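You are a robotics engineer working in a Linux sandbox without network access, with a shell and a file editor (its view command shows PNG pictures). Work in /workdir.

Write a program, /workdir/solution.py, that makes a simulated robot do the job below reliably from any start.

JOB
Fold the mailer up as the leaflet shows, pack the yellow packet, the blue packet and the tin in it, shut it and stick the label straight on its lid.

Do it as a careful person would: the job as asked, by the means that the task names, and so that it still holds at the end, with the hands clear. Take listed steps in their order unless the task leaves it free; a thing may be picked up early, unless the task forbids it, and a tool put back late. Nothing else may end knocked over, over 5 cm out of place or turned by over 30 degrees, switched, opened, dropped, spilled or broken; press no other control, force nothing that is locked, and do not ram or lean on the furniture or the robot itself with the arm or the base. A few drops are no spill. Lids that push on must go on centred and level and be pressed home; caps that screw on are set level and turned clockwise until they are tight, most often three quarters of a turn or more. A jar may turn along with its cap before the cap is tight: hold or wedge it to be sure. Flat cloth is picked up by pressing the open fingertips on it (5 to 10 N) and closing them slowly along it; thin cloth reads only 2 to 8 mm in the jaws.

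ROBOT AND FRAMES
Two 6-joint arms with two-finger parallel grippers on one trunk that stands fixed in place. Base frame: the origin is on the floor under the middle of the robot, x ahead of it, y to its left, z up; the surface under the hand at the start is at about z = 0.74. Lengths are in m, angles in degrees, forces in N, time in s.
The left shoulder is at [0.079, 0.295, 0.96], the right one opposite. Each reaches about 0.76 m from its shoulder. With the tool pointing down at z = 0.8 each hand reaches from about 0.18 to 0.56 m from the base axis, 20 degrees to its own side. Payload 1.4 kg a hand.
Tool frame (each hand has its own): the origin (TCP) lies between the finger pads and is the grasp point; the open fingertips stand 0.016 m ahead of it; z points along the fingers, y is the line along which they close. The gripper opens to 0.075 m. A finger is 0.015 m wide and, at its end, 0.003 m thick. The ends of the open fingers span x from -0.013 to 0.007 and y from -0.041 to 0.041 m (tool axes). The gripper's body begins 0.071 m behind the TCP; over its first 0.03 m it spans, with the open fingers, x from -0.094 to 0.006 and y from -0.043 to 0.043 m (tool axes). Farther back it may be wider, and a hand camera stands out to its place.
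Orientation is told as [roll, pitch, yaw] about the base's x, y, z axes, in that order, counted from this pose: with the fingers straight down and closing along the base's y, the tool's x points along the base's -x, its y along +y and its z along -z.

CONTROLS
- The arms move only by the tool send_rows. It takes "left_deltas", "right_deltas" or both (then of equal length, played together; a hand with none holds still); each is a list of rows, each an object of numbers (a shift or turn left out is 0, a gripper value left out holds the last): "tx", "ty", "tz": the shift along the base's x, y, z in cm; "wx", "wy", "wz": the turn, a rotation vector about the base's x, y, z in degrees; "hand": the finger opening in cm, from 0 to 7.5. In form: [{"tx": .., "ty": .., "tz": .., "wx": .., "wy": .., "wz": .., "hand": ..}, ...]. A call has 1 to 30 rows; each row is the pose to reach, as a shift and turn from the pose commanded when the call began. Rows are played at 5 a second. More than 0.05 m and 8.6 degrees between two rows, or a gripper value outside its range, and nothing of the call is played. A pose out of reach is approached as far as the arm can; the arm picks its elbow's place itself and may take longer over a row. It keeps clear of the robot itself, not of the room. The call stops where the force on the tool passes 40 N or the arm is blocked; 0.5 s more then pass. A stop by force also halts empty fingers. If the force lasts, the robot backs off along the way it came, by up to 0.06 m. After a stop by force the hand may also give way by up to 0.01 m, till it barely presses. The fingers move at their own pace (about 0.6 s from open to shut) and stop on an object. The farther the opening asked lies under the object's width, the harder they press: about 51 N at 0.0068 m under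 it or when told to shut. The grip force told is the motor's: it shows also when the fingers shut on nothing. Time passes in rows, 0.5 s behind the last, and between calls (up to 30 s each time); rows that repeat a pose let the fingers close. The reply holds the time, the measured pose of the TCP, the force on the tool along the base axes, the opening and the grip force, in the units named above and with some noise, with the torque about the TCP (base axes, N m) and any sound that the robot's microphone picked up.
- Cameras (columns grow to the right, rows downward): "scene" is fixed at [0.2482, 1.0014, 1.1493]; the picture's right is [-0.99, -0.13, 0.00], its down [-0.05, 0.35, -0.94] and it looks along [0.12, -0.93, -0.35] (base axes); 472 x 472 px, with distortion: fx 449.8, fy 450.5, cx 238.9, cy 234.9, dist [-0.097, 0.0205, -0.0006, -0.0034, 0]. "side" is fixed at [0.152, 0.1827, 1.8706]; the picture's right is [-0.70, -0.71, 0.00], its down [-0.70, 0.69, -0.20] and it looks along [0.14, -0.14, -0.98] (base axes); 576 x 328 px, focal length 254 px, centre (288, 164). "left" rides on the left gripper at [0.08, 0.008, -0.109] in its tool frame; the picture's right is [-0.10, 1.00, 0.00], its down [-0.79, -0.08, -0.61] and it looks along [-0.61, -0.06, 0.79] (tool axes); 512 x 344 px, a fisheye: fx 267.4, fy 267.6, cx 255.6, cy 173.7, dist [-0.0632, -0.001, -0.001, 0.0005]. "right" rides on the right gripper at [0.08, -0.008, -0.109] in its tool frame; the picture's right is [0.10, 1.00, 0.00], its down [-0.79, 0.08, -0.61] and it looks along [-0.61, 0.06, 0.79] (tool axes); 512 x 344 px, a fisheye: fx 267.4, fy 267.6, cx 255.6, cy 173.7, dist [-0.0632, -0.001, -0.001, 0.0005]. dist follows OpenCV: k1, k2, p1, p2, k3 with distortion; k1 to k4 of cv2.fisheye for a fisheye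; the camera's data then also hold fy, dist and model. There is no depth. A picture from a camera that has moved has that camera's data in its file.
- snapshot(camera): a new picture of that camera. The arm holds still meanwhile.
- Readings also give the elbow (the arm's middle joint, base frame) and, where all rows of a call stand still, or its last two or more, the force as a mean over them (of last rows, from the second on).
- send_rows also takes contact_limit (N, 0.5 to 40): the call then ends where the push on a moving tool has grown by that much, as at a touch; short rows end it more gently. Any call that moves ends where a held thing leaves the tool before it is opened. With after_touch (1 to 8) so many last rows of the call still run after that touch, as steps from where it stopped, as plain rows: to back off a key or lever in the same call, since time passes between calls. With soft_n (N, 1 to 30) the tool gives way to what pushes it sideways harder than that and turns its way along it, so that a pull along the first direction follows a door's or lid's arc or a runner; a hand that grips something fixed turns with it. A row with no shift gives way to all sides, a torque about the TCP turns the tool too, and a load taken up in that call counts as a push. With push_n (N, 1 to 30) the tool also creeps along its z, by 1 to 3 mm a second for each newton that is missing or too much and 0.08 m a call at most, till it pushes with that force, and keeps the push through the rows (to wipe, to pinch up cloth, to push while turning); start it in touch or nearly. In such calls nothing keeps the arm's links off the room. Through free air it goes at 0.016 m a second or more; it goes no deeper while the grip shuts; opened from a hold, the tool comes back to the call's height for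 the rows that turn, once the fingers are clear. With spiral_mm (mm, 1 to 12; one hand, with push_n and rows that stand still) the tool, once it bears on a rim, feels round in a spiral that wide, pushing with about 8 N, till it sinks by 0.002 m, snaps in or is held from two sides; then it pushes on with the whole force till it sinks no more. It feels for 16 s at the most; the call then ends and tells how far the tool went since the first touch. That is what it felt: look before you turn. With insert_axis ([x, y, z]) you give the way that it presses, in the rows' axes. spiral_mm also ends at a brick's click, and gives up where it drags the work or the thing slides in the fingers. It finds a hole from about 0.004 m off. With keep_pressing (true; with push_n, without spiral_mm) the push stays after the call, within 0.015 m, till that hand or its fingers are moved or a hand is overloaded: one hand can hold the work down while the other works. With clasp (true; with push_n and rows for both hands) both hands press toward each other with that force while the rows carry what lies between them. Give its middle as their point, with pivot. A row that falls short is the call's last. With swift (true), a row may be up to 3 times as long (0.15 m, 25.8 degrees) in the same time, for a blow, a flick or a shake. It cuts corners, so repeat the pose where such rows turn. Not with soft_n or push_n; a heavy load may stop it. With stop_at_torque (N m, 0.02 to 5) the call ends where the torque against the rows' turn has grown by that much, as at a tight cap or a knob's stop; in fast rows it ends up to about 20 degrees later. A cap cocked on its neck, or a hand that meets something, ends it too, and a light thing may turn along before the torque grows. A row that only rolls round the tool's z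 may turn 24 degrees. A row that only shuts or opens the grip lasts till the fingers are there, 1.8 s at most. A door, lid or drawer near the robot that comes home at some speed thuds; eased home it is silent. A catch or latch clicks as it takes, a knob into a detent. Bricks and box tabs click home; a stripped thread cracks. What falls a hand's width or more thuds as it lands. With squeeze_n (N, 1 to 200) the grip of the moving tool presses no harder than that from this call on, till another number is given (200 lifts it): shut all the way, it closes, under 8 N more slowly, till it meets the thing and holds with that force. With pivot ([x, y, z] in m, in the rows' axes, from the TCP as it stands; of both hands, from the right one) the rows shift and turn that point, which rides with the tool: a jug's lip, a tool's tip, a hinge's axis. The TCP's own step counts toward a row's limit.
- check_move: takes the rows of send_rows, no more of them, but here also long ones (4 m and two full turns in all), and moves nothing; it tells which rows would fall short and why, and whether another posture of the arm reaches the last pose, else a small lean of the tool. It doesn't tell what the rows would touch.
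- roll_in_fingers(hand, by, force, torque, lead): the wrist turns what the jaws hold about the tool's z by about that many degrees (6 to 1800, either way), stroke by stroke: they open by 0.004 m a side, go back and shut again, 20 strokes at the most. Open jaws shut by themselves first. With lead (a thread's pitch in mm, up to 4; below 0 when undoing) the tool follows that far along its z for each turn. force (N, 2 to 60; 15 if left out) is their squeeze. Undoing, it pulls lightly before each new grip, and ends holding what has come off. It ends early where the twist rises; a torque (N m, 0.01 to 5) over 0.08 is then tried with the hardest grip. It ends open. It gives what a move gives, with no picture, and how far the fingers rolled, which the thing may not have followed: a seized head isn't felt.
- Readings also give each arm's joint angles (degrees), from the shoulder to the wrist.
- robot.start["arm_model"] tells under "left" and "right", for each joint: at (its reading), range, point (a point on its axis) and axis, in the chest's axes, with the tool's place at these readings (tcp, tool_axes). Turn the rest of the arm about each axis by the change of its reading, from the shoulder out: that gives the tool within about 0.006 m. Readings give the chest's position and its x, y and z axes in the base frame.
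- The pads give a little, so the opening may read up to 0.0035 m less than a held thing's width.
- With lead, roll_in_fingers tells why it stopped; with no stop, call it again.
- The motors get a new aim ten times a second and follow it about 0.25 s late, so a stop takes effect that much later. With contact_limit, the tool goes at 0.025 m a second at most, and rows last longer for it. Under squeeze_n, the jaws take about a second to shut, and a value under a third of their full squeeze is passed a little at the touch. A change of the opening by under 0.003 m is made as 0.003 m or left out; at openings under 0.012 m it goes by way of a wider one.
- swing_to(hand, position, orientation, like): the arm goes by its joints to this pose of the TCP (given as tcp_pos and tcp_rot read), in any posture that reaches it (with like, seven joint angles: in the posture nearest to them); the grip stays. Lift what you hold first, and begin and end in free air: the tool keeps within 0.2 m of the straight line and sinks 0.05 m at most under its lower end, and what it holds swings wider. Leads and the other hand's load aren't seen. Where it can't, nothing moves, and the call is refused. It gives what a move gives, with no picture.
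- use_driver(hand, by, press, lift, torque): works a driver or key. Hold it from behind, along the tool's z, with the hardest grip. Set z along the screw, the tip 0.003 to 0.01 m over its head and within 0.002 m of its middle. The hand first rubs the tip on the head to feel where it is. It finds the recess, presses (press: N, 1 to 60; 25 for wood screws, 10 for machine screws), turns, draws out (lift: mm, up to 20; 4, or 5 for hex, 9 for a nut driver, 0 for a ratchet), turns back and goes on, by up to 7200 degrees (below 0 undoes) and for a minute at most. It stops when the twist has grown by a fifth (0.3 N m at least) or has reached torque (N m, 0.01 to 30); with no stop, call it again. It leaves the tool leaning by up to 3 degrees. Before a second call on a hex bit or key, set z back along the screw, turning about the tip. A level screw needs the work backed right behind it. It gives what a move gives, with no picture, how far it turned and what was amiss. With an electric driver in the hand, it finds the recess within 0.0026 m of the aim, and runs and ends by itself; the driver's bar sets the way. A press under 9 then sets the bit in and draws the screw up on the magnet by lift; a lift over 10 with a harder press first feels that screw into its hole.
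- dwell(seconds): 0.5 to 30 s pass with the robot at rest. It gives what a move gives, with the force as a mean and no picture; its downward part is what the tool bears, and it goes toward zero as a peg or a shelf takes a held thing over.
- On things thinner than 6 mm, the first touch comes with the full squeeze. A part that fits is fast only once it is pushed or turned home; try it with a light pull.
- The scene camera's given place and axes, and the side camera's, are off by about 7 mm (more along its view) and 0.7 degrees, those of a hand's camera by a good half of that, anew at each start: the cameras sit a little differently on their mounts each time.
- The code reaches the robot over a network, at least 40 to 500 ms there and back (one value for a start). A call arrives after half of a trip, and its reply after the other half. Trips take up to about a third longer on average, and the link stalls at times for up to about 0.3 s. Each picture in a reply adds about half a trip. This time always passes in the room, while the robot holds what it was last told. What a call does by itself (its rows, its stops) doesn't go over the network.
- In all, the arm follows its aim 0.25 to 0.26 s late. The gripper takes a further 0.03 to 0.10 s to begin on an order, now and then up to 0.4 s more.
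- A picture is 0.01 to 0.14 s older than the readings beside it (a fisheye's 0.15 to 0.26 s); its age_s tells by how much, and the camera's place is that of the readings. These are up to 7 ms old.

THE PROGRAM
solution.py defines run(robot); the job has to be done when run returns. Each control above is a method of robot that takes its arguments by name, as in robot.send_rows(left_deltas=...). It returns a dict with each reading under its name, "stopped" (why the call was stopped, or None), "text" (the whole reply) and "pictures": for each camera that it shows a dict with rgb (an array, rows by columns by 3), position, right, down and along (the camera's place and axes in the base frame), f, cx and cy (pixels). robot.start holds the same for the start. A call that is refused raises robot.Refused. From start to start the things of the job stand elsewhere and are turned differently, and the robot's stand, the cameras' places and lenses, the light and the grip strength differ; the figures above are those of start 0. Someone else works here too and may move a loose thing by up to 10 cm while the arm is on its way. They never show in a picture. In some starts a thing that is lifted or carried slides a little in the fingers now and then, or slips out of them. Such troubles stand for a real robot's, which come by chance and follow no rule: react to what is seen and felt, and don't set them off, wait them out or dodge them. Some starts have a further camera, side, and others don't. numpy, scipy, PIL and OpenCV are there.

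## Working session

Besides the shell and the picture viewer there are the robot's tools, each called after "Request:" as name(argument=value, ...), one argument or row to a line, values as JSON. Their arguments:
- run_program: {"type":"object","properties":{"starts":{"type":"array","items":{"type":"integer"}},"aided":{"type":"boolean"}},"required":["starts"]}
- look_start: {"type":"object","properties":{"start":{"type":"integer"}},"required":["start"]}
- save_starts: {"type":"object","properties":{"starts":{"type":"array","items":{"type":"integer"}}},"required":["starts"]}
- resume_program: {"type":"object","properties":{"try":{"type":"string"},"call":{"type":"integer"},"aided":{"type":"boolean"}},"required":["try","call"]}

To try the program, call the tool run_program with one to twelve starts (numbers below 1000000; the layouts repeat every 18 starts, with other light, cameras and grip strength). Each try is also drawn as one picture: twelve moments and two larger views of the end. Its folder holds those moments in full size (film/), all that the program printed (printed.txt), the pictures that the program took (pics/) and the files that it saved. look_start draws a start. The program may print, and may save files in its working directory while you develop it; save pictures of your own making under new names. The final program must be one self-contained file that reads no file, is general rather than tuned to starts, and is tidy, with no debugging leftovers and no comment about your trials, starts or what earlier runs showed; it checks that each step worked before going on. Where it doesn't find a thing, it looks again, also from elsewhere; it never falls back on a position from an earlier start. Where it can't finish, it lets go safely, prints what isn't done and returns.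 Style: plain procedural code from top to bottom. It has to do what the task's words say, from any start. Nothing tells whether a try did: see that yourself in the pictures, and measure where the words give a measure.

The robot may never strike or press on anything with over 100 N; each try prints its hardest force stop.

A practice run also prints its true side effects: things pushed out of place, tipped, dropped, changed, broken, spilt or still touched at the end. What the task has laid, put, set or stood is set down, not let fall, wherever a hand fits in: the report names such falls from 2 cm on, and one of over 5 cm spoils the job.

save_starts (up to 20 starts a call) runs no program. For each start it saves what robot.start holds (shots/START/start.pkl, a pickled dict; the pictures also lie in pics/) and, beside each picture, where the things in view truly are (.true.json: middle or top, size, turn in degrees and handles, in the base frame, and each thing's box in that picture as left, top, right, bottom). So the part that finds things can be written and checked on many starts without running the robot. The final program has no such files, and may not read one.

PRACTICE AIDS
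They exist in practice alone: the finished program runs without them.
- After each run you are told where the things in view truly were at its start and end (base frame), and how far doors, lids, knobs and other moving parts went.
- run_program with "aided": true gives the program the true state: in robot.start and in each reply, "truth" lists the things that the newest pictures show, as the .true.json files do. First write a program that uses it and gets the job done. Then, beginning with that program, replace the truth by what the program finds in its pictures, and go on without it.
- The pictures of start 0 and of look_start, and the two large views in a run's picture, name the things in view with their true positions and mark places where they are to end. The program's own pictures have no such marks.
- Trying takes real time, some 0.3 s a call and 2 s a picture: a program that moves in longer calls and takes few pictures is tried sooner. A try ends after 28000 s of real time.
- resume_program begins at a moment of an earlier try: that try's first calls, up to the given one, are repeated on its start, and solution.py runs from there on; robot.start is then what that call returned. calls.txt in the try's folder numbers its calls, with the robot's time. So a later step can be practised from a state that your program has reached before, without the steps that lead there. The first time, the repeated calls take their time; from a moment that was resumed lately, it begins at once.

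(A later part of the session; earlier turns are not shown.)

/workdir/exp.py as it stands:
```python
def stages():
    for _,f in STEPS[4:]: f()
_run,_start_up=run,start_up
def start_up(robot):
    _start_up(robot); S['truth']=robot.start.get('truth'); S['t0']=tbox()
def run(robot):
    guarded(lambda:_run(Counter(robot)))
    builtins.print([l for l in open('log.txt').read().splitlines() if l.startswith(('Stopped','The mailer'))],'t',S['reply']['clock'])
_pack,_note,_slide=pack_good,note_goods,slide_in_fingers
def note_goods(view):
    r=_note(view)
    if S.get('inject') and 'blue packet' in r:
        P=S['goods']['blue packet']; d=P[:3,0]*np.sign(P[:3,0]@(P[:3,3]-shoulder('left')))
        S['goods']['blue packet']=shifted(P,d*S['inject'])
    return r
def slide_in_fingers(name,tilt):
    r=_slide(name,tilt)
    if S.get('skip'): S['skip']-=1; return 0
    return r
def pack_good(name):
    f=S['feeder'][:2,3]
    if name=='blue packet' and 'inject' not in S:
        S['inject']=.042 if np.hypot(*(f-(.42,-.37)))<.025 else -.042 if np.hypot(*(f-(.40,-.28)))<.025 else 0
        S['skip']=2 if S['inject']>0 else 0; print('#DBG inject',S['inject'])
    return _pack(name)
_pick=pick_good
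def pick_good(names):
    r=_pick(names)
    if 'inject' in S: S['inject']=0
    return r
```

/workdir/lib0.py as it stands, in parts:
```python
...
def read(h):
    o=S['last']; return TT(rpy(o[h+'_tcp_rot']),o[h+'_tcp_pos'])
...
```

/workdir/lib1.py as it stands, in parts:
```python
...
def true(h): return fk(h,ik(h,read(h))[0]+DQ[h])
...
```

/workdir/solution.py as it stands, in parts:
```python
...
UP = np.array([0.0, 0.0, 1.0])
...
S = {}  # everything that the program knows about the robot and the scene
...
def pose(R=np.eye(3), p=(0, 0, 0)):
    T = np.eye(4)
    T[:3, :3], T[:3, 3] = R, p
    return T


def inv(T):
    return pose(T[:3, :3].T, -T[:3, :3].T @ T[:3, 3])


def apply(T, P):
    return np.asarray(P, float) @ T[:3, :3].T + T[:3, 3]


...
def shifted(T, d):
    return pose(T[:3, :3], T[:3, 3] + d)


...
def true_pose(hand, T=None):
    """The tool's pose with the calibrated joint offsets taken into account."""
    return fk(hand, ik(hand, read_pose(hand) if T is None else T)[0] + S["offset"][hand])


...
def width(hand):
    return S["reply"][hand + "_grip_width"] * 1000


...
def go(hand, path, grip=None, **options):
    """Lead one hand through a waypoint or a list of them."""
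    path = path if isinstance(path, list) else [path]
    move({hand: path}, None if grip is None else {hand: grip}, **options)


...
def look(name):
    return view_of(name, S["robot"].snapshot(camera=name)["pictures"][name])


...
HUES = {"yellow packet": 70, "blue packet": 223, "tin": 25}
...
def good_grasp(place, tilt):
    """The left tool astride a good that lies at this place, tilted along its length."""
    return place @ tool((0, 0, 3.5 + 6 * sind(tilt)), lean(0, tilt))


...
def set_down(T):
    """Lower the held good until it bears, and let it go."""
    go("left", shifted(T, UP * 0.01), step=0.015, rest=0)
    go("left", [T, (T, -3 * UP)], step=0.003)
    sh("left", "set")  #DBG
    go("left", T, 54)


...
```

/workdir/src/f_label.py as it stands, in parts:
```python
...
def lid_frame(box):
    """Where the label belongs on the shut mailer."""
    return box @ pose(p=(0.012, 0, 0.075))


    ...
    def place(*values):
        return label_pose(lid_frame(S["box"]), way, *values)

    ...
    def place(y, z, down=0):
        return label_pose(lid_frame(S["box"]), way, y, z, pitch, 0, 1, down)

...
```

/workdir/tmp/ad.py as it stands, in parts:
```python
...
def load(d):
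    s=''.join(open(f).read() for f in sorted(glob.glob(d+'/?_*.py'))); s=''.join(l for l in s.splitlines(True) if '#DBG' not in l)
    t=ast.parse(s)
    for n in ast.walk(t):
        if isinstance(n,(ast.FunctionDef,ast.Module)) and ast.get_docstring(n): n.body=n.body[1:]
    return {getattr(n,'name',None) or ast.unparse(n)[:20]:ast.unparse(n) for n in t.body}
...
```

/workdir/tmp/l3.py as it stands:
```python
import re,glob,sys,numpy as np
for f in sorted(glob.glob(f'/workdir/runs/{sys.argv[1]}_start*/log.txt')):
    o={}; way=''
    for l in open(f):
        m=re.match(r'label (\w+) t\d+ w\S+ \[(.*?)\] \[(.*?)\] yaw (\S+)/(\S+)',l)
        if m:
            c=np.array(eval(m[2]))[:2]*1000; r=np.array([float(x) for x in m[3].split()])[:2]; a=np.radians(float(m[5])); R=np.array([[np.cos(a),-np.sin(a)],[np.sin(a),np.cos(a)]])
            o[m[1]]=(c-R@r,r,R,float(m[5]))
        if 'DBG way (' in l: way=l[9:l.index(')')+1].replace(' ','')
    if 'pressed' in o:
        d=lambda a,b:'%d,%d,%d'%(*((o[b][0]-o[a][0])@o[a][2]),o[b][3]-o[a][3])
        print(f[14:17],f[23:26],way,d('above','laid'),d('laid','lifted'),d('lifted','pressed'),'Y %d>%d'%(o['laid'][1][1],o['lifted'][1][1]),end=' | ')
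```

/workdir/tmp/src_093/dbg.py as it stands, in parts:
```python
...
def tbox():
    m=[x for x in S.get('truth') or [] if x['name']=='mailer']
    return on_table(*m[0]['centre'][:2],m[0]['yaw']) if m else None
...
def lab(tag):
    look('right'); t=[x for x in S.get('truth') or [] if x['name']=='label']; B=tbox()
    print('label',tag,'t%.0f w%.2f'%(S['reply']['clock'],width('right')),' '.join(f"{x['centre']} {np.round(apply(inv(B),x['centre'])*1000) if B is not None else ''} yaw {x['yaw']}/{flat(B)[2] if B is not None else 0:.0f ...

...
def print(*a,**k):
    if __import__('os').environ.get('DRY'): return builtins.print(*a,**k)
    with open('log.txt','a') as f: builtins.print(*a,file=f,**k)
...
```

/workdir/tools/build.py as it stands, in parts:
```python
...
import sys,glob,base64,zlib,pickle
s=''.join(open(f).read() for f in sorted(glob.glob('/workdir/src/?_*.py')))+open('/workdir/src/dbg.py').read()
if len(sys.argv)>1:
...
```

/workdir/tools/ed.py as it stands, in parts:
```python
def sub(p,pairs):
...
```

```bash
cd /workdir; cat src/f_label.py src/g_run.py; for r in 080 084 091 093; do python3 tmp/l3.py $r; echo; done
```

```text
# ---------------------------------------------------------------- the label

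FREE = 72  # mm of the label that stick out of the jaws
LABEL_WAYS = list(product((1, -1), range(-20, 21, 5), (64, 67, 70, 73, 76)))  # the tool's roll, skew and pitch


def label_pose(frame, way, y, z, pitch, opening=0, finger=-1, down=0):
    """A waypoint for the finger on the label's sticky side (-1) or on its face (1)."""
    R = turn((1, 0, 0), -pitch) @ turn(UP, way[1]) @ axes((0, 1, 0), (way[0], 0, 0))
    return frame @ tool((0, y, z), R, (0, finger * np.sign(R[1, 1]) * opening / 2, 16)), -down * UP, opening


def lid_frame(box):
    """Where the label belongs on the shut mailer."""
    return box @ pose(p=(0.012, 0, 0.075))


def label_ease(box, way):
    """How well the label can be taken and laid this way. The flatter the tool, the less the label has to be bent."""
    taking = ((-51, 45, 76, OPEN), (-28, 8, way[2]), (30, 0, way[2]), (25, 110, way[2]))
    laying = ((10, 77, 60), (-22, 9, 60), (-22, 9, 90, 30), (22, 0, 95, 44, 1), (8, 40, 90, 75, 1))
    taking = [label_pose(S["feeder"], way, *values)[0] for values in taking]
    laying = [label_pose(lid_frame(box), way, *values)[0] for values in laying]
    covers = [balls("right", T) for T in taking]
    stand = min((from_block(centres, *STAND) - radii).min() for centres, radii in covers) * 1000
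    reach = min(spare("right", T) for T in taking + laying)
    return min(reach, 14) + min(stand, 18) - 0.4 * abs(way[1]) - 0.3 * way[2]


def push_mailer(goal):
    """Push the shut mailer to the right with the open left fingers."""
    R, start = lean(0, 45), S["box"]
    use_tip("left")
    glide("left", at((-165, 0, 150), lean(0, 40)), 70)
    go("left", at((-120, 0, 25), R), rest=0)
    go("left", [between(start, goal, s) @ tool((-90, 0, 25), R) for s in np.linspace(0, 1, 6)], step=0.012)
    S["box"] = goal
    go("left", [at((-120, 0, 40), R), at((-165, 0, 150), lean(0, 40))])


def take_label(way):
    """Hook the label's overhanging end up with one finger, pinch it with the other, and peel it off the feeder."""
    def near(y, z, opening=0, down=0, pitch=way[2]):
        return label_pose(place, way, y, z, pitch, opening, -1, down)

    def hooked(bend, opening, more=0):
        y = -13.7 - 30 * cosd(bend) + 13 * cosd(way[2]) / sind(way[2])
        return near(y + more, 30 * sind(bend) - 13, opening)

    use_tip("right")
    place = S["feeder"]
    glide("right", near(-51, 45, OPEN, pitch=76)[0], OPEN)
    view = look("right")
    fits = [fit_label(view, place @ pose(p=(0, y, 0))) for y in (0, 0.015, 0.03)]
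    place = next((fit for fit in fits if fit is not None), None)
    lab2("hover")  #DBG
    if place is None:
        search_label()
        return False
    for y in (30, 0):  # pressed down, its far part stays put while the end is raised
        go("right", near(y, 10), step=0.02, rest=0)
        go("right", [near(y, 0, 0, down) for down in (0, 6, 6, 0)] + [near(y, 10)], step=0.004, rest=0)
    wide, bend = (np.interp(way[2], (64, 76), ends) for ends in ((38, 57), (43, 50)))
    go("right", near(-52, 30, wide), step=0.02, rest=0)
    go("right", [near(-52, 0, wide), hooked(0, wide, -9)], step=0.008)
    go("right", [hooked(0, wide), hooked(20, wide)], step=0.002)
    go("right", [hooked(angle, wide) for angle in np.linspace(20, bend, 4)[1:]], step=0.0015)
    look("right"); lab2("hooked")  #DBG
    closing = [hooked(bend, wide - 6, -1.5), hooked(bend, 29, -1), hooked(bend, 20)]
    go("right", closing, step=0.001, rest=4, squeeze_n=8)
    look("right"); lab2("closing")  #DBG
    if width("right") > 25:  # it has doubled up between the fingers
        go("right", [near(-38, 10, 50), near(-45, 0, 50), near(-53, 0, 50)], step=0.002, squeeze_n=200)
        go("right", near(-53, 45, OPEN), step=0.008)
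        return False
    go("right", [hooked(bend + 2, opening, 0.7) for opening in (15, 10, 5, 0)], rest=4, squeeze_n=200)
    go("right", near(-18, 40), step=0.005, rest=0)
    go("right", [near(10, 70), near(25, 110)], step=0.008, rest=4)
    view = look("right")
    lab2("off")  #DBG
    spots = apply(place, np.array(list(product((-24, -18, -12, 12, 18, 24), (25, 30, 35, 40), [0]))) / 1000)
    print("#DBG spots", np.median(sample(view["light"], project(view, spots))) / np.percentile(view["light"], 70))
    return np.median(sample(view["light"], project(view, spots))) < 0.8 * np.percentile(view["light"], 70)


def lay_label(way):
    """Set the label's free end on the lid, roll it down, and peel the fingers off it."""
    def place(*values):
        return label_pose(lid_frame(S["box"]), way, *values)

    def swung(angle, radius, lift=0):
        return place(46.5 - radius * cosd(angle), radius * sind(angle) + lift, 60)

    glide("right", swung(60, FREE, 45)[0])
    known = S["box"]
    find_mailer()
    if gap(known, S["box"])[0] < 0.015:  # the earlier pictures were taken from nearer by
        S["box"] = known
    go("right", swung(60, FREE, 25), rest=0)
    lab("above")  #DBG
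    go("right", swung(60, FREE, -4), step=0.004)
    rolling = [swung(angle, FREE - less, -less) for angle, less in ((50, 3), (40, 3), (30, 3), (20, 2.5))]
    go("right", rolling + [swung(8, FREE - 3)], step=0.005)
    lab("laid")  #DBG
    go("right", [place(-22, 9, 60 + opening, opening) for opening in range(6, 31, 6)], step=0.005)
    for y in (22, 8):
        go("right", place(y, 7, 92, y + 22, 1), rest=1)
        go("right", [place(y, 0, 95, y + 22, 1, down) for down in (0, 4, 4, 0)], step=0.004, rest=0)
        go("right", place(y, 7, 95, y + 22, 1) if y > 8 else place(y, 0, 95, y + 22, 1, 4))
    go("right", [place(8, 0, 95, opening, 1, 4) for opening in range(33, 76, 3)])
    go("right", [place(8, 0, 95, 75, 1), place(8, 40, 90, 75, 1)], step=0.006)
    lab("lifted")  #DBG


def press_label(way):
    """Press the label down all along its length."""
    def place(y, z, down=0):
        return label_pose(lid_frame(S["box"]), way, y, z, pitch, 0, 1, down)

    def ease(pitch):
        return min(10, *(spare("right", label_pose(lid_frame(S["box"]), way, y, 0, pitch)[0]) for y in (-40, 40)))

    pitch = max((90, 80, 70, 60), key=ease)
    go("right", place(0, 30), rest=0)
    for y in (0, 10, 20, 30, 40, -10, -20, -30, -40):
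        go("right", place(y, 9), rest=0)
        go("right", [place(y, 0), place(y, 0, 5), place(y, 0, 5), place(y, 0), place(y, 9)], step=0.004, rest=0)
    go("right", label_pose(lid_frame(S["box"]), way, 0, 50, 70)[0])
    lab("pressed")  #DBG


def label_mailer():
    """Move the mailer over to the feeder, stick the label on, and see that it lies straight on the shut lid."""
    search_label()
    glide("right", parked("right"))
    x, y = S["box"][0, 3] + 0.02, max(S["feeder"][1, 3] + 0.21, -0.06)
    goals = [on_table(x, y, yaw) for yaw in (-82, -72, -62)]
    push_mailer(max(goals, key=lambda box: max(label_ease(box, way) for way in LABEL_WAYS)))
    find_mailer()
    glide("left", parked("left"), OPEN)
    checkpoint("pushed")  #DBG
    way = max(LABEL_WAYS, key=lambda way: label_ease(S["box"], way))
    print("#DBG way", way, label_ease(S["box"], way), flat(S["box"]))
    repeat(take_label, "the label could not be taken off its feeder", way, times=6)
    lay_label(way)
    press_label(way)
    place = find_stuck_label(overlook("right", lid_frame(S["box"])[:3, 3], 0.25))
    glide("right", parked("right"), OPEN)
    if place is None or abs(place[2]) > 6:
        raise Failed("the label does not lie straight on the lid")
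    if not locate("lid") or S["angles"]["lid"] < 82:
        raise Failed("the lid is not seen to be shut")


# ---------------------------------------------------------------- the job

def withdraw(hand):
    """Set down a good that is held, let go, and take the hand up and out of the way."""
    S["aim"][hand] = true_pose(hand)
    if hand == "left" and holds_good() and S["grip"][hand] == 0:
        for _ in range(60):
            go(hand, shifted(S["aim"][hand], -0.004 * UP))
            if true_pose(hand)[2, 3] > S["aim"][hand][2, 3] + 0.005:
                break
    go(hand, S["aim"][hand], min(width(hand) + 20, OPEN))
    draw_back(hand, 80)
    glide(hand, shifted(parked(hand), UP * 0.05))


STEPS = (("finding the blank", calibrate),
         ("finding the goods and the label", set_out),
         ("making room", clear_goods),
         ("turning the blank", turn_blank),
         ("the front and back walls", fold_long_walls),
         ("turning the mailer", face_robot),
         ("the side walls", fold_sides),
         ("packing", pack),
         ("the lid's flaps", fold_flaps),
         ("shutting", shut),
         ("the label", label_mailer))


def run(robot):
    """Do the steps in their order; where one cannot be done, let go and say what is left."""
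    start_up(robot)
    for i, (_, step) in enumerate(STEPS):
        try:
            step()
            checkpoint(step.__name__)  #DBG
        except (Failed, robot.Refused, ValueError) as trouble:
            print(f"Stopped because {trouble}. Not done: {', '.join(name for name, _ in STEPS[i:])}.")
            for hand in HANDS:
                with suppress(Failed, robot.Refused, ValueError):
                    withdraw(hand)
            return
    print("The mailer is folded, packed, shut and labelled.")
080 162 (1,0) 0,0,-1 0,6,0 0,0,0 Y 8>1 | 080 163 (-1,0) 0,0,0 0,8,-1 0,0,0 Y 8>2 | 080 164 (1,0) 0,0,0 0,3,-1 0,-1,0 Y 5>-2 | 080 166 (-1,0) 0,0,0 0,22,-1 -1,-1,0 Y 13>5 | 080 167 (1,0) 0,0,0 0,6,-1 0,0,0 Y 7>0 | 080 169 (1,0) 0,0,0 1,11,0 0,0,0 Y 4>-4 | 080 171 (1,10) 0,0,0 0,10,1 0,0,0 Y 5>-2 | 080 174 (1,0) 0,-1,0 0,19,2 0,0,0 Y 12>5 | 080 175 (1,0) 0,0,0 0,6,-1 0,0,0 Y 5>-2 | 080 176 (1,0) 0,0,-1 1,7,1 0,0,0 Y 7>-1 | 080 177 (1,20) 0,0,0 0,11,-2 0,-1,0 Y 4>-4 | 080 189 (1,0) 0,0,0 0,6,0 0,0,0 Y 8>1 | 
084 201 (-1,0) -1,0,0 0,10,-2 0,0,0 Y 5>-2 | 084 204 (-1,0) 0,0,0 0,9,-3 0,0,-1 Y 7>1 | 084 205 (1,0) 0,0,0 0,9,-2 0,0,0 Y 2>-4 | 084 208 (1,5) 0,-1,0 0,21,0 0,0,0 Y 12>4 | 084 209 (1,5) 0,0,0 -1,7,0 0,0,0 Y 4>-4 | 084 214 (1,5) 1,0,0 0,11,0 0,0,0 Y 14>8 | 084 215 (1,5) 0,-1,-1 1,7,1 0,0,0 Y 8>0 | 084 219 (-1,0) 0,-1,-1 0,17,2 0,0,0 Y 9>3 | 084 224 (-1,0) 0,0,0 0,7,0 0,0,0 Y 7>1 | 084 227 (1,0) 0,0,0 -1,7,0 0,0,0 Y -4>-11 | 084 232 (1,0) 0,1,0 0,-1,1 0,0,0 Y 6>-1 | 
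091 243 (1,10) 0,0,0 1,9,0 0,0,0 Y 8>0 | 091 254 (1,0) 0,0,0 1,8,-1 0,0,0 Y 4>-1 | 091 255 (-1,0) 0,0,-1 -1,10,-1 1,0,0 Y 9>2 | 091 256 (-1,0) 0,-1,0 0,21,2 0,0,0 Y 11>3 | 091 258 (-1,0) 0,-2,0 0,15,0 0,0,0 Y 13>6 | 091 261 (1,10) 0,-1,0 0,10,0 0,0,0 Y 8>2 | 091 262 (1,0) 0,0,0 0,5,-2 0,0,0 Y 7>1 | 091 263 (1,5) 0,0,0 1,18,0 0,-1,0 Y 9>2 | 091 266 (1,0) 0,0,0 0,5,-1 0,0,0 Y 9>2 | 091 267 (1,20) -2,2,-1 1,-54,-5 8,-44,4 Y 19>19 | 091 268 (1,0) 0,0,0 0,7,-2 0,0,0 Y 11>3 | 091 269 (-1,0) 0,0,0 -1,8,-2 0,0,0 Y 7>0 | 
093 204 (1,0,64) 1,0,0 0,15,0 0,0,0 Y 8>1 | 093 267 (1,0,64) 0,0,0 1,7,0 0,0,0 Y 7>0 | 093 270 (1,0,64) -1,-1,0 0,9,-1 0,0,0 Y 10>16 | 093 271 (1,0,64) 0,0,-1 0,19,0 1,0,0 Y 12>5 | 093 275 (1,0,73) 0,-1,0 1,8,0 0,0,0 Y 10>2 | 093 277 (1,-10,76) 0,-1,0 0,6,0 0,0,0 Y 11>4 | 093 278 (-1,0,64) 0,0,0 0,6,-1 0,0,0 Y 7>0 | 093 280 (1,0,67) 0,0,0 0,5,0 0,0,0 Y 8>0 | 
```

```bash
cd /workdir; python3 - <<'E'
import json,glob
for s in range(18):
    f=glob.glob(f'shots/{s}/pics/*scene.true.json')+glob.glob(f'shots/{s}/pics/*.true.json')
    o={}
    for g in f:
        d=json.load(open(g)); d=d if isinstance(d,list) else d.get('things',d.get('truth'))
        for x in d:
            if x['name']=='label': o=x
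    print(s,o.get('centre'),end=' | ')
E
sed -n 1,140p src/a_base.py
```

```text
0 [0.346, -0.384, 0.815] | 1 [0.472, -0.419, 0.815] | 2 [0.405, -0.336, 0.815] | 3 [0.467, -0.389, 0.815] | 4 [0.454, -0.413, 0.815] | 5 [0.266, -0.317, 0.815] | 6 [0.513, -0.341, 0.815] | 7 [0.261, -0.335, 0.815] | 8 [0.315, -0.349, 0.815] | 9 [0.372, -0.199, 0.815] | 10 [0.268, -0.288, 0.815] | 11 [0.467, -0.322, 0.815] | 12 [0.418, -0.37, 0.815] | 13 [0.399, -0.279, 0.815] | 14 [0.442, -0.36, 0.815] | 15 [0.566, -0.298, 0.815] | 16 [0.425, -0.234, 0.815] | 17 [0.532, -0.321, 0.815] | """Fold a roll-end mailer, pack it, shut it and label it with two arms.

The arms are first calibrated on the flat blank's outline. From then on the mailer is followed by fitting a model of
its hinged panels to the pictures, and the fingertips are led in the mailer's own frame: origin in the middle of its
base, X along its long side, Y toward the lid. Poses are 4 x 4 matrices in metres; places on the mailer, on the label
and on the tool, and finger openings, are written in mm. Forces are set through the known softness of the joints.
"""
import re
from contextlib import suppress
from itertools import product

import cv2
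import numpy as np
from scipy.ndimage import map_coordinates
from scipy.optimize import least_squares
from scipy.spatial.transform import Rotation

HANDS = ("left", "right")
SIDE = {"left": -1, "right": 1}
OTHER = {"left": "right", "right": "left"}
TABLE = 0.74
UP = np.array([0.0, 0.0, 1.0])
OPEN = 75
S = {}  # everything that the program knows about the robot and the scene


class Failed(Exception):
    """A step could not be done."""


def repeat(step, trouble, *arguments, times=3):
    """Do a step until it tells that it has worked."""
    for _ in range(times):
        if step(*arguments):
            return
        print("#DBG again", trouble, arguments)
    raise Failed(trouble)


# ---------------------------------------------------------------- geometry

def sind(a):
    return np.sin(np.radians(a))


def cosd(a):
    return np.cos(np.radians(a))


def wrap(a):
    return (a + 180) % 360 - 180


def unit(v):
    v = np.asarray(v, float)
    return v / np.linalg.norm(v)


def cross(a, b):
    return np.array([a[1] * b[2] - a[2] * b[1], a[2] * b[0] - a[0] * b[2], a[0] * b[1] - a[1] * b[0]])


def rot(v):
    return cv2.Rodrigues(np.asarray(v, float))[0]


def rotvec(R):
    return Rotation.from_matrix(R).as_rotvec()


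def turn(axis, degrees):
    return rot(np.asarray(axis, float) * np.radians(degrees))


def pose(R=np.eye(3), p=(0, 0, 0)):
    T = np.eye(4)
    T[:3, :3], T[:3, 3] = R, p
    return T


def inv(T):
    return pose(T[:3, :3].T, -T[:3, :3].T @ T[:3, 3])


def apply(T, P):
    return np.asarray(P, float) @ T[:3, :3].T + T[:3, 3]


def nudge(x):
    return pose(rot(x[:3]), x[3:6])


def shifted(T, d):
    return pose(T[:3, :3], T[:3, 3] + d)


def on_table(x, y, yaw):
    return pose(turn(UP, yaw), (x, y, TABLE))


def flat(T):
    """The x, y and yaw of a pose."""
    return np.array([T[0, 3], T[1, 3], np.degrees(np.arctan2(T[1, 0], T[0, 0]))])


def axes(z, x):
    """The rotation whose third axis is z and whose first lies nearest to x."""
    z = unit(z)
    x = unit(np.asarray(x, float) - z * (np.asarray(x, float) @ z))
    return np.stack([x, cross(z, x), z], 1)


def lean(heading, tilt, roll=0):
    """A tool that points down, tilted toward the heading; unrolled, its camera is on the underside."""
    return turn(UP, heading) @ turn((0, 1, 0), -tilt) @ np.diag([-1.0, 1, -1]) @ turn(UP, roll)


def tool(point, R, tip=(0, 0, 16)):
    """The pose with rotation R that has a point of the tool at the given point (both in mm)."""
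    return pose(R, (np.asarray(point, float) - R @ tip) / 1000)


def between(A, B, s):
    return pose(rot(rotvec(B[:3, :3] @ A[:3, :3].T) * s) @ A[:3, :3], A[:3, 3] + (B[:3, 3] - A[:3, 3]) * s)


def gap(A, B):
    """Distance (m) and angle (degrees) between two poses."""
    c = (np.trace(B[:3, :3] @ A[:3, :3].T) - 1) / 2
    return np.linalg.norm(B[:3, 3] - A[:3, 3]), np.degrees(np.arccos(np.clip(c, -1, 1)))


# ---------------------------------------------------------------- arm kinematics

LIMITS = np.radians([[-148, 173], [-88, 118], [2, 175], [-88, 88], [2, 178], [-118, 118]])
UPPER, FORE, WRIST, BEND = 0.264, 0.2522, 0.074, np.radians(-13.76)
TCP = np.array([0.044, 0, 0.1663])


def shoulder(hand):
```

```bash
cd /workdir; sed -n 140,416p src/a_base.py
```

```text
def shoulder(hand):
    return np.array([0.06, -0.3 * SIDE[hand], 0.96])


def chain(hand, q):
    """Shoulder, elbow, wrist and hand joint, the axis of the last but one joint, and the tool's pose."""
    sg = SIDE[hand]
    out = np.array([np.cos(q[0]), sg * np.sin(q[0]), 0])
    lean = np.array([q[1], q[1] + q[2] + BEND, q[1] + q[2] + q[3], q[1] + q[2] + q[3] - np.pi / 2])
    d = np.outer(np.sin(lean), out) + np.outer(np.cos(lean), UP)
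    points = shoulder(hand) + np.cumsum([0.02 * out, UPPER * d[0], FORE * d[1], WRIST * d[2]], 0)
    R = rot(-sg * d[3] * (q[4] - np.pi / 2)) @ np.stack([-d[3], cross(UP, out), d[2]], 1) @ rot(UP * sg * q[5])
    return points, d[3], pose(R, points[3] + R @ TCP)


def fk(hand, q):
    return chain(hand, q)[2]


def jacobian(hand, q, point):
    """Rows: how each joint moves a point that rides with the tool (first three) and turns the tool."""
    points, swing, T = chain(hand, q)
    sg = SIDE[hand]
    level = np.array([-sg * np.sin(q[0]), np.cos(q[0]), 0])
    spins = np.array([sg * UP, level, level, level, -sg * swing, sg * T[:3, 2]])
    return np.c_[np.cross(spins, point - np.vstack([shoulder(hand), points, points[3]])), spins]


def ik(hand, T):
    """Joint angles for a tool pose, and the degrees left to the nearest limit."""
    sg, R = SIDE[hand], T[:3, :3]
    w = T[:3, 3] - R @ TCP - shoulder(hand)
    heading = np.arctan2(w[1], w[0])
    out = np.array([np.cos(heading), np.sin(heading), 0])
    left = cross(UP, out)
    lean = np.arctan2(R[:, 2] @ out, R[2, 2]) % (2 * np.pi)
    u = np.sin(lean) * out + np.cos(lean) * UP
    a = np.sin(lean) * UP - np.cos(lean) * out
    swing = np.arctan2(R[:, 2] @ left, R[:, 2] @ u)
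    roll = np.arctan2(R[:, 0] @ (np.cos(swing) * left - np.sin(swing) * u), -R[:, 0] @ a)
    w = w - WRIST * u - 0.02 * out
    c = (w @ w - UPPER ** 2 - FORE ** 2) / (2 * UPPER * FORE)
    knee = np.arccos(np.clip(c, -1, 1))
    first = np.arctan2(w @ out, w[2]) - np.arctan2(FORE * np.sin(knee), UPPER + FORE * np.cos(knee))
    q = np.array([sg * heading, first, knee - BEND, lean - first - knee + BEND, np.pi / 2 - sg * swing, sg * roll])
    stretch = knee - 0.3 if c < 1 else 0.7 - c
    return q, np.degrees(min((q - LIMITS[:, 0]).min(), (LIMITS[:, 1] - q).min(), stretch))


BALLS = np.array([(0, 0, 6, 12), (-12, 0, -22, 22), (-20, 0, -72, 44), (-66, 0, -72, 44), (-44, 0, -140, 36),
                  (30, 0, -117, 18), (82, 0, -116, 28)]) / 1000
STAND = (0, 0, 0.865), (0.145, 0.45, 0.03)  # the middle and half size of the plate that carries the arms
FEEDER = ((0, 0.038, -0.04), (0.06, 0.059, 0.04)), ((0, 0, -0.04), (0.03, 0.045, 0.04))  # the same, from the label


def balls(hand, T):
    """Centres and radii of balls that cover the hand and its arm."""
    (_, elbow, wrist, joint), swing, _ = chain(hand, ik(hand, T)[0])
    arm = np.vstack([np.linspace(elbow, wrist, 5), joint, joint + 0.06 * swing])
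    return np.vstack([apply(T, BALLS[:, :3]), arm]), np.r_[BALLS[:, 3], [0.04] * len(arm)]


def from_block(points, middle, half):
    """How far points lie from an upright block."""
    return np.linalg.norm(np.maximum(abs(points - middle) - half, 0), axis=1)


def room_to_feeder(centres, radii):
    """How far balls stay from the feeder and its overhanging label."""
    centres = apply(inv(S["feeder"]), centres)
    return min((from_block(centres, *block) - radii).min() for block in FEEDER)


def can_reach(hand, T, margin=8, room=0.0):
    """Whether the pose is within the joints' range and clear of the robot's stand, the table and the label feeder."""
    if spare(hand, T) < margin:
        return False
    centres, radii = balls(hand, T)
    stand = from_block(centres, *STAND) - 0.025
    stand = np.minimum(stand, from_block(centres, shoulder(hand) - 0.04 * UP, (0, 0, 0.04)) - 0.065)
    over_table = (centres[:, 2] - TABLE - radii)[2:].min() > 0.008
    return over_table and min((stand - radii).min(), room_to_feeder(centres, radii) - 0.002) > room


def apart(left, right):
    """The room between the two arms with their tools at these poses."""
    (a, r), (b, s) = balls("left", left), balls("right", right)
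    return (np.linalg.norm(a[:, None] - b, axis=2) - r[:, None] - s).min()


def radial(hand, point):
    """Distance and heading of a point from the hand's shoulder."""
    x, y = np.asarray(point)[:2] - shoulder(hand)[:2]
    return np.hypot(x, y), np.degrees(np.arctan2(y, x))


# ---------------------------------------------------------------- moving

STIFFNESS = np.array([80.0, 80, 80, 10, 10, 10])  # N m per radian
LAG = np.radians([0.2, 0.33, 0.25, 0.25, 0.28, 0.18])  # by which friction keeps each joint behind its aim


def read_pose(hand):
    reply = S["reply"]
    R = Rotation.from_euler("xyz", reply[hand + "_tcp_rot"], degrees=True).as_matrix()
    return pose(R @ np.diag([-1.0, 1, -1]), reply[hand + "_tcp_pos"])


def true_pose(hand, T=None):
    """The tool's pose with the calibrated joint offsets taken into account."""
    return fk(hand, ik(hand, read_pose(hand) if T is None else T)[0] + S["offset"][hand])


def spare(hand, T):
    """Degrees left to the nearest joint limit at a true tool pose."""
    q, margin = ik(hand, T)
    q = q - S["offset"][hand]
    return min(margin + 3, np.degrees(min((q - LIMITS[:, 0]).min(), (LIMITS[:, 1] - q).min())))


def width(hand):
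    return S["reply"][hand + "_grip_width"] * 1000


def start_up(robot):
    S.clear()
    S.update(robot=robot, reply=robot.start, white={}, clicks=0, adrift=set())
    S.update(angles=dict.fromkeys(HINGES, 0), goods={}, packed=[], feeder=np.eye(4))
    S["offset"] = {h: np.zeros(6) for h in HANDS}
    S["mount"] = {h: np.zeros(6) for h in HANDS}
    S["slack"] = {h: np.zeros(6) for h in HANDS}
    S["push"] = {h: np.zeros(3) for h in HANDS}
    S["tip"] = {h: np.array([0, 0, 0.016]) for h in HANDS}
    S["grip"] = {h: OPEN for h in HANDS}
    S["sent"] = {h: read_pose(h) for h in HANDS}
    S["aim"] = dict(S["sent"])
    for name, picture in robot.start["pictures"].items():
        S["white"][name] = white_point(picture["rgb"])


def send(commands, options):
    """Play commanded poses and finger openings as rows. Gives the row at which they ended early, else 0."""
    calls = {}
    for hand, poses in commands.items():
        base, rows = S["sent"][hand], []
        for T, opening in poses:
            values = [*((T[:3, 3] - base[:3, 3]) * 100), *np.degrees(rotvec(T[:3, :3] @ base[:3, :3].T)), opening / 10]
            rows.append(dict(zip(("tx", "ty", "tz", "wx", "wy", "wz", "hand"), map(float, values))))
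        calls[hand + "_deltas"] = rows
    reply = S["reply"] = S["robot"].send_rows(**calls, **options)
    S["clicks"] += len(re.findall("click", "".join(re.findall("heard:.*", reply["text"]))))
    short = {hand: text for hand in HANDS for key, text in reply.items() if key.startswith(hand + " hand out of reach")}
    ended = reply["stopped"] or "".join(short.values())
    row = int(re.search(r"row (\d+)", ended + " row 1")[1]) if ended else 0
    if ended: print("#DBG stop", list(short), ended)  #DBG
    for hand in HANDS:
        if reply["stopped"] or hand in short:
            S["sent"][hand], S["aim"][hand], S["push"][hand] = read_pose(hand), true_pose(hand), np.zeros(3)
            S["adrift"].add(hand)
        elif hand in commands:
            S["sent"][hand] = commands[hand][row - 1][0]
            S["aim"][hand] = true_pose(hand) if row else S["aim"][hand]
    return row


def anchor(hand):
    """After a stop the commanded pose is known only roughly: set it to the pose that was read."""
    if hand in S["adrift"] and not S["push"][hand].any() and ik(hand, read_pose(hand))[1] > 3:
        position, orientation, joints = (S["reply"][hand + key] for key in ("_tcp_pos", "_tcp_rot", "_joint angles"))
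        with suppress(S["robot"].Refused):
            S["robot"].swing_to(hand=hand, position=position, orientation=orientation, like=joints)
            print("#DBG anchored", hand, (read_pose(hand) - S["sent"][hand])[:3, 3] * 1000)
            S["sent"][hand], S["aim"][hand] = read_pose(hand), true_pose(hand)
            S["adrift"].remove(hand)


def command(hand, T, push):
    """The pose to ask for so that the tool comes to T and presses there with the force `push`."""
    q = ik(hand, T)[0]
    bend = jacobian(hand, q, apply(T, S["tip"][hand]))[:, :3] @ push / STIFFNESS
    return fk(hand, q - S["offset"][hand] + LAG * S["slack"][hand] + bend)


def move(paths, grips=None, step=0.035, twist=7.0, rest=2, patience=8, **options):
    """Lead the hands side by side through their waypoints, and take the way up again where it is cut short.

    A waypoint is a true tool pose, or a tuple of such a pose, the force to press with and maybe the fingers' opening.
    """
    for hand in paths:
        anchor(hand)
    S["grip"].update(grips or {})
    resting = {hand: [(S["aim"][hand], S["push"][hand])] for hand in HANDS}
    rows = {hand: [(S["aim"][hand], S["push"][hand], S["grip"][hand])] for hand in paths}
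    for i in range(max(map(len, paths.values()))):
        legs, count = {}, 1
        for hand, path in paths.items():
            end = path[min(i, len(path) - 1)]
            end = end if isinstance(end, tuple) else (end, np.zeros(3))
            A, f, v, B, g, w = legs[hand] = (*rows[hand][-1], *end, rows[hand][-1][2])[:6]
            d, a = gap(A, B)
            far, round_ = gap(command(hand, A, f), command(hand, B, g))
            needed = max(d / step, a / twist, far / 0.04, round_ / 7.2, np.linalg.norm(g - f) / 3, abs(w - v) / 9)
            count = max(count, int(np.ceil(needed - 1e-3)))
        for hand, (A, f, v, B, g, w) in legs.items():
            shares = np.arange(1, count + 1) / count
            rows[hand] += [(between(A, B, s), f + (g - f) * s, v + (w - v) * s) for s in shares]
    commands = {}
    dbg_rows(rows)  #DBG
    for hand, poses in rows.items():
        before, commands[hand] = ik(hand, poses[0][0])[0], []
        for T, push, opening in poses[1:]:
            q = ik(hand, T)[0]
            S["slack"][hand] = np.clip(S["slack"][hand] + (q - before) / (0.5 * LAG), -1, 1)
            commands[hand].append((command(hand, T, push), opening))
            before = q
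        commands[hand] += commands[hand][-1:] * rest
        S["aim"][hand], S["push"][hand], S["grip"][hand] = poses[-1]
    for i in range(0, len(commands[hand]), 30):
        row = send({h: c[i:i + 30] for h, c in commands.items()}, options)
        stop = S["reply"]["stopped"]
        if row and (stop or i + row < len(rows[hand]) - 1):
            patience -= 3 if stop and "left the tool" not in stop else 1
            if patience < 0:
                raise Failed("an arm cannot go on: " + (stop or "its way is out of reach"))
            remaining = {h: poses[min(i + row + (not stop), len(poses) - 1):] for h, poses in rows.items()}
            grips = {h: poses[0][2] for h, poses in remaining.items()}
            return move(resting | remaining, grips, step, twist, rest, patience, **options)
        if row:
            return


def go(hand, path, grip=None, **options):
    """Lead one hand through a waypoint or a list of them."""
    path = path if isinstance(path, list) else [path]
    move({hand: path}, None if grip is None else {hand: grip}, **options)


def joint_path(hand, A, B):
    """Poses on the way from A to B when all joints turn evenly."""
    a, b = ik(hand, A)[0], ik(hand, B)[0]
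    count = int(np.degrees(abs(b - a).max()) / 5) + 1
    return [fk(hand, a + (b - a) * (i + 1) / count) for i in range(count)]


# ---------------------------------------------------------------- cameras

def nominal_mount(hand):
    sg = SIDE[hand]
    return pose(axes((-0.609, 0.0597 * sg, 0.791), (0.0975 * sg, 0.9952, 0)), (0.08, -0.008 * sg, -0.1093))


def white_point(rgb):
    pixels = rgb[::3, ::3].reshape(-1, 3).astype(float) + 1
    tint = pixels / pixels.mean(1, keepdims=True)
    grey = (np.ptp(tint, axis=1) < 0.25) & (pixels.mean(1) > 70)
    return np.median(tint[grey], 0) if grey.sum() > 100 else np.ones(3)


def view_of(name, picture):
    """A picture with its colours balanced and its camera's best known pose."""
    view = dict(picture, name=name)
    view["pose"] = pose(axes(picture["along"], picture["right"]), picture["position"])
    if name in HANDS:
        view["joints"] = ik(name, view["pose"] @ inv(nominal_mount(name)))[0]
        view["pose"] = camera_pose(name, view["joints"], S["offset"][name], S["mount"][name])
    colour = cv2.GaussianBlur(picture["rgb"].astype(np.float32), (0, 0), 0.7) / S["white"][name].astype(np.float32)
    view["light"] = colour.mean(2)
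    view["tint"] = colour / (view["light"][..., None] + 6)
    red, green, blue = view["tint"].transpose(2, 0, 1)
    view["pink"] = red - green - 2.5 * np.maximum(green - blue - 0.08, 0)
    return view


def camera_pose(hand, q, offset, mount):
    return fk(hand, q + offset) @ nominal_mount(hand) @ nudge(mount)
```

```bash
cd /workdir; python3 - <<'E'
import sys; sys.path.insert(0,'tools')
from ed import sub
sub('src/f_label.py',[('''for opening in range(6, 31, 6)], step=0.005)
''','''for opening in range(6, 31, 6)], step=0.005)
    lab3("opened", way)  #DBG
'''),('''place(y, 0, 95, y + 22, 1, 4))
''','''place(y, 0, 95, y + 22, 1, 4))
        lab3("down", way)  #DBG
'''),('''    go("right", [place(8, 0, 95, opening, 1, 4) for opening in range(33, 76, 3)])
''','''    go("right", [place(8, 0, 95, opening, 1, 4) for opening in range(33, 76, 3)])
    lab3("peeled", way)  #DBG
'''),('''    lab("laid")  #DBG
''','''    lab("laid"); lab3("laid", way)  #DBG
'''),('''    lab("lifted")  #DBG
''','''    lab("lifted"); lab3("lifted", way)  #DBG
''')])
open('src/dbg.py','a').write('''def lab3(tag,way):
    look('right'); t=[x for x in S.get('truth') or [] if x['name']=='label']; B=tbox()
    if B is None or not t: return
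    if tag=='laid': S['b0']=B
    R=inv(lid_frame(S['box']))@true_pose('right'); w=width('right'); sg=np.sign(R[1,1])
    n,f=(apply(R,(0,k*sg*w/2000,.016))*1000 for k in(-1,1))
    print('L3',tag,'w%.0f near %.0f,%.0f far %.0f,%.0f box %.0f lab %.0f,%.0f'%(w,*n[1:],*f[1:],(inv(S.get('b0',B))@B)[1,3]*1000,*(apply(inv(B),t[0]['centre'])*1000)[1:]))
''')
E
cp tmp/exp_full.py exp.py; cat >> exp.py <<'E'
_slide,_pick,_pack=slide_in_fingers,pick_good,pack_good
def slide_in_fingers(name,tilt):
    r=_slide(name,tilt)
    if S.get('skip'): S['skip']-=1; return 0
    return r
def pack_good(name):
    f=S['feeder'][:2,3]
    if 'plan' not in S:
        S['plan']=dict(zip(HUES,[(42,0),(-42,0),(30,1)] if np.hypot(*(f-(.566,-.298)))<.025 else [(-40,1),(27,2),(-30,2)] if np.hypot(*(f-(.425,-.234)))<.025 else []))
    S['inject']=S['plan'].pop(name,None)
    return _pack(name)
def pick_good(names):
    name,tilt=_pick(names)
    if S.get('inject'):
        d,S['skip']=S.pop('inject'); print('#DBG inject',d,S['skip'])
        g=shifted(S['aim']['left'],-.035*UP); set_down(g); P=g@inv(good_grasp(np.eye(4),tilt))
        g2=good_grasp(P@pose(p=(-d/1000,0,0)),tilt)
        go('left',g2,step=.008); go('left',g2,0,squeeze_n=25); go('left',shifted(g2,UP*.035),step=.012)
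    return name,tilt
E
python3 tools/build.py; cp -r src tmp/src_094; python3 -c "
import ast;ast.parse(open('solution.py').read())"
```

```text
(no output)
```

Request:
run_program(
  starts=[284,285,286,287,288,289,292,293,295,297,298,299],
  aided=true,
)

```text
start 284: the program ran to its end; ended at 1043 s after 641 calls; force stops 0; side effects: none; picture: runs/094_start284/film.png
truly, at the start (base frame, m): mailer middle [0.451, -0.053, 0.741], turned -71.0 degrees; packet middle [0.453, 0.265, 0.748], turned -93.0 degrees; mailer inside top [0.455, -0.052, 0.743], turned -71.0 degrees; packet middle [0.615, 0.383, 0.748], turned 1.0 degrees; tin middle [0.639, 0.274, 0.748], turned -78.0 degrees; label middle [0.442, -0.359, 0.815], turned -119.0 degrees; mailer left inner wall middle [0.385, 0.143, 0.741], turned to 0.0 degrees (shut 90.0, open 0.0); mailer left wall top middle [0.398, 0.105, 0.741], turned to 0.0 degrees (shut 90.0, open 0.0); mailer left outer wall middle [0.41, 0.068, 0.741], turned to -0.0 degrees (shut 90.0, open 0.0); mailer left front ear middle [0.331, 0.024, 0.741], turned to -0.0 degrees (shut 90.0, open 0.0); label feeder middle [0.476, -0.378, 0.777], turned -119.0 degrees; mailer left back ear middle [0.5, 0.081, 0.741], turned to 0.0 degrees (shut 90.0, open 0.0); mailer left lid wing middle [0.587, 0.105, 0.741], turned to 0.0 degrees (shut 90.0, open 0.0); mailer front wall middle [0.366, -0.082, 0.741], turned to -0.0 degrees (shut 90.0, open 0.0); mailer right front ear middle [0.402, -0.187, 0.741], turned to -0.0 degrees (shut 90.0, open 0.0); mailer back wall middle [0.537, -0.024, 0.741], turned to -0.0 degrees (shut 90.0, open 0.0)
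truly, at the end (base frame, m): mailer middle [0.438, -0.062, 0.741], turned -82.0 degrees; packet middle [0.444, -0.059, 0.751], turned 100.0 degrees; mailer inside top [0.442, -0.062, 0.743], turned -82.0 degrees; packet middle [0.446, -0.056, 0.767], turned -81.0 degrees; tin middle [0.443, -0.06, 0.783], turned -80.0 degrees; label middle [0.44, -0.078, 0.814], turned -83.0 degrees; label feeder middle [0.476, -0.378, 0.777], turned -119.0 degrees; mailer right wall top middle [0.45, -0.149, 0.815], turned to 87.8 degrees (shut 90.0, open 0.0); mailer right front ear middle [0.42, -0.153, 0.777], turned to 89.5 degrees (shut 90.0, open 0.0); mailer right outer wall middle [0.451, -0.153, 0.778], turned to 89.6 degrees (shut 90.0, open 0.0); mailer right inner wall middle [0.45, -0.145, 0.779], turned to 91.7 degrees (shut 90.0, open 0.0); mailer right lid wing middle [0.451, -0.138, 0.785], turned to 95.7 degrees (shut 90.0, open 0.0); mailer right back ear middle [0.479, -0.145, 0.776], turned to 89.5 degrees (shut 90.0, open 0.0); mailer front wall middle [0.385, -0.07, 0.778], turned to 89.3 degrees (shut 90.0, open 0.0); mailer tuck flap middle [0.388, -0.069, 0.777], turned to 88.2 degrees (shut 90.0, open 0.0); mailer lid middle [0.439, -0.062, 0.812], turned to 91.5 degrees (shut 90.0, open 0.0)
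truly, parts that move: mailer left inner wall turns from 90 (shut) to 0 (open) degrees: 0 at the start, 0 to 106.6 on the way, 90.8 at the end; mailer left wall top turns from 90 (shut) to 0 (open) degrees: 0 at the start, 0 to 99 on the way, 88.6 at the end; mailer left outer wall turns from 90 (shut) to 0 (open) degrees: -0 at the start, -0.5 to 90.4 on the way, 89.6 at the end; mailer left front ear turns from 90 (shut) to 0 (open) degrees: -0 at the start, -8.6 to 163.8 on the way, 89.5 at the end; mailer left back ear turns from 90 (shut) to 0 (open) degrees: 0 at the start, -7.8 to 166.9 on the way, 89.5 at the end; mailer left lid wing turns from 90 (shut) to 0 (open) degrees: 0 at the start, -0.4 to 160.7 on the way, 91.7 at the end; mailer front wall turns from 90 (shut) to 0 (open) degrees: -0 at the start, -0.1 to 140.4 on the way, 89.3 at the end; mailer right front ear turns from 90 (shut) to 0 (open) degrees: -0 at the start, -8.6 to 165.4 on the way, 89.5 at the end
['The mailer is folded, packed, shut and labelled.'] t 1042.6

start 285: the program ran to its end; ended at 1318 s after 727 calls; force stops 0; side effects: none; picture: runs/094_start285/film.png
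truly, at the start (base frame, m): mailer middle [0.491, 0.023, 0.741], turned -130.0 degrees; packet middle [0.343, 0.178, 0.748], turned 168.0 degrees; mailer inside top [0.494, 0.021, 0.743], turned -130.0 degrees; packet middle [0.421, 0.365, 0.748], turned 127.0 degrees; tin middle [0.603, 0.302, 0.748], turned 10.0 degrees; label middle [0.566, -0.298, 0.815], turned -123.0 degrees; mailer right front ear middle [0.351, -0.005, 0.741], turned to -0.0 degrees (shut 90.0, open 0.0); mailer right inner wall middle [0.359, -0.135, 0.741], turned to 0.0 degrees (shut 90.0, open 0.0); mailer right wall top middle [0.384, -0.105, 0.741], turned to 0.0 degrees (shut 90.0, open 0.0); mailer right outer wall middle [0.41, -0.075, 0.741], turned to -0.0 degrees (shut 90.0, open 0.0); mailer front wall middle [0.422, 0.081, 0.741], turned to 0.0 degrees (shut 90.0, open 0.0); mailer right back ear middle [0.488, -0.119, 0.741], turned to 0.0 degrees (shut 90.0, open 0.0); mailer back wall middle [0.561, -0.035, 0.741], turned to -0.0 degrees (shut 90.0, open 0.0); mailer left front ear middle [0.494, 0.166, 0.741], turned to -0.0 degrees (shut 90.0, open 0.0); mailer right lid wing middle [0.56, -0.173, 0.741], turned to 0.0 degrees (shut 90.0, open 0.0); mailer left outer wall middle [0.573, 0.121, 0.741], turned to -0.0 degrees (shut 90.0, open 0.0)
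truly, at the end (base frame, m): mailer middle [0.437, -0.06, 0.741], turned -81.0 degrees; packet middle [0.433, -0.055, 0.751], turned -79.0 degrees; mailer inside top [0.441, -0.059, 0.743], turned -81.0 degrees; packet middle [0.431, -0.055, 0.767], turned -79.0 degrees; tin middle [0.432, -0.057, 0.783], turned 100.0 degrees; label middle [0.437, -0.074, 0.814], turned -81.0 degrees; mailer right wall top middle [0.45, -0.146, 0.815], turned to 88.7 degrees (shut 90.0, open 0.0); mailer right front ear middle [0.42, -0.151, 0.777], turned to 89.5 degrees (shut 90.0, open 0.0); mailer right outer wall middle [0.451, -0.15, 0.778], turned to 89.6 degrees (shut 90.0, open 0.0); mailer right inner wall middle [0.45, -0.143, 0.779], turned to 90.7 degrees (shut 90.0, open 0.0); mailer right lid wing middle [0.451, -0.135, 0.785], turned to 95.2 degrees (shut 90.0, open 0.0); label feeder middle [0.598, -0.319, 0.777], turned -123.0 degrees; mailer right back ear middle [0.479, -0.142, 0.776], turned to 89.5 degrees (shut 90.0, open 0.0); mailer front wall middle [0.383, -0.068, 0.778], turned to 89.3 degrees (shut 90.0, open 0.0); mailer tuck flap middle [0.386, -0.068, 0.777], turned to 88.2 degrees (shut 90.0, open 0.0); mailer lid middle [0.437, -0.06, 0.812], turned to 91.5 degrees (shut 90.0, open 0.0)
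truly, parts that move: mailer right front ear turns from 90 (shut) to 0 (open) degrees: -0 at the start, -7.5 to 166.9 on the way, 89.5 at the end; mailer right inner wall turns from 90 (shut) to 0 (open) degrees: 0 at the start, 0 to 112.4 on the way, 90.7 at the end; mailer right wall top turns from 90 (shut) to 0 (open) degrees: 0 at the start, 0 to 90.6 on the way, 88.7 at the end; mailer right outer wall turns from 90 (shut) to 0 (open) degrees: -0 at the start, -0.2 to 90.4 on the way, 89.6 at the end; mailer front wall turns from 90 (shut) to 0 (open) degrees: 0 at the start, 0 to 140.1 on the way, 89.3 at the end; mailer right back ear turns from 90 (shut) to 0 (open) degrees: 0 at the start, -7.3 to 162.5 on the way, 89.5 at the end; mailer back wall turns from 90 (shut) to 0 (open) degrees: -0 at the start, -0 to 139.8 on the way, 91 at the end; mailer left front ear turns from 90 (shut) to 0 (open) degrees: -0 at the start, -7.5 to 165.9 on the way, 89.5 at the end
['The mailer is folded, packed, shut and labelled.'] t 1317.2

start 286: the program ran to its end; ended at 1044 s after 629 calls; force stops 0; side effects: none; picture: runs/094_start286/film.png
truly, at the start (base frame, m): mailer middle [0.341, 0.116, 0.741], turned -55.0 degrees; packet middle [0.309, 0.427, 0.748], turned 106.0 degrees; mailer inside top [0.345, 0.118, 0.743], turned -55.0 degrees; packet middle [0.395, 0.484, 0.748], turned -99.0 degrees; tin middle [0.527, 0.416, 0.748], turned 35.0 degrees; label middle [0.425, -0.234, 0.815], turned -127.0 degrees; mailer front wall middle [0.267, 0.065, 0.741], turned to -0.0 degrees (shut 90.0, open 0.0); mailer right front ear middle [0.331, -0.027, 0.741], turned to -0.0 degrees (shut 90.0, open 0.0); mailer right outer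 wall middle [0.414, 0.011, 0.741], turned to -0.0 degrees (shut 90.0, open 0.0); mailer right wall top middle [0.436, -0.022, 0.741], turned to 0.0 degrees (shut 90.0, open 0.0); mailer left front ear middle [0.205, 0.157, 0.741], turned to -0.0 degrees (shut 90.0, open 0.0); mailer right inner wall middle [0.459, -0.054, 0.741], turned to 0.0 degrees (shut 90.0, open 0.0); mailer back wall middle [0.416, 0.167, 0.741], turned to -0.0 degrees (shut 90.0, open 0.0); mailer right back ear middle [0.478, 0.075, 0.741], turned to 0.0 degrees (shut 90.0, open 0.0); mailer left outer wall middle [0.269, 0.221, 0.741], turned to -0.0 degrees (shut 90.0, open 0.0); mailer left inner wall middle [0.224, 0.286, 0.741], turned to 0.0 degrees (shut 90.0, open 0.0)
truly, at the end (base frame, m): mailer middle [0.434, -0.03, 0.741], turned -79.0 degrees; packet middle [0.428, -0.027, 0.751], turned -78.0 degrees; packet middle [0.429, -0.028, 0.767], turned 102.0 degrees; tin middle [0.428, -0.025, 0.783], turned -78.0 degrees; label middle [0.457, -0.037, 0.815], turned -79.0 degrees; label feeder middle [0.455, -0.257, 0.777], turned -127.0 degrees; mailer right wall top middle [0.451, -0.116, 0.815], turned to 87.9 degrees (shut 90.0, open 0.0); mailer right front ear middle [0.421, -0.122, 0.777], turned to 89.5 degrees (shut 90.0, open 0.0); mailer right outer wall middle [0.451, -0.12, 0.778], turned to 89.6 degrees (shut 90.0, open 0.0); mailer right inner wall middle [0.45, -0.113, 0.779], turned to 91.6 degrees (shut 90.0, open 0.0); mailer right lid wing middle [0.451, -0.105, 0.785], turned to 96.4 degrees (shut 90.0, open 0.0); mailer front wall middle [0.381, -0.041, 0.778], turned to 89.3 degrees (shut 90.0, open 0.0); mailer tuck flap middle [0.384, -0.04, 0.777],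 turned to 88.2 degrees (shut 90.0, open 0.0); mailer lid middle [0.434, -0.03, 0.812], turned to 91.5 degrees (shut 90.0, open 0.0); mailer left wall top middle [0.417, 0.056, 0.815], turned to 88.4 degrees (shut 90.0, open 0.0)
truly, parts that move: mailer front wall turns from 90 (shut) to 0 (open) degrees: -0 at the start, -0 to 141 on the way, 89.3 at the end; mailer right front ear turns from 90 (shut) to 0 (open) degrees: -0 at the start, -10.2 to 166.1 on the way, 89.5 at the end; mailer right outer wall turns from 90 (shut) to 0 (open) degrees: -0 at the start, -0.2 to 90.4 on the way, 89.6 at the end; mailer right wall top turns from 90 (shut) to 0 (open) degrees: 0 at the start, 0 to 92.6 on the way, 87.9 at the end; mailer left front ear turns from 90 (shut) to 0 (open) degrees: -0 at the start, -10.2 to 166.9 on the way, 89.5 at the end; mailer right inner wall turns from 90 (shut) to 0 (open) degrees: 0 at the start, 0 to 107 on the way, 91.6 at the end; mailer back wall turns from 90 (shut) to 0 (open) degrees: -0 at the start, -0 to 141.6 on the way, 91 at the end; mailer right back ear turns from 90 (shut) to 0 (open) degrees: 0 at the start, -11.1 to 163.5 on the way, 89.5 at the end
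['The mailer is folded, packed, shut and labelled.'] t 1043.5

start 287: the program ran to its end; ended at 1117 s after 596 calls; force stops 0; side effects: none; picture: runs/094_start287/film.png
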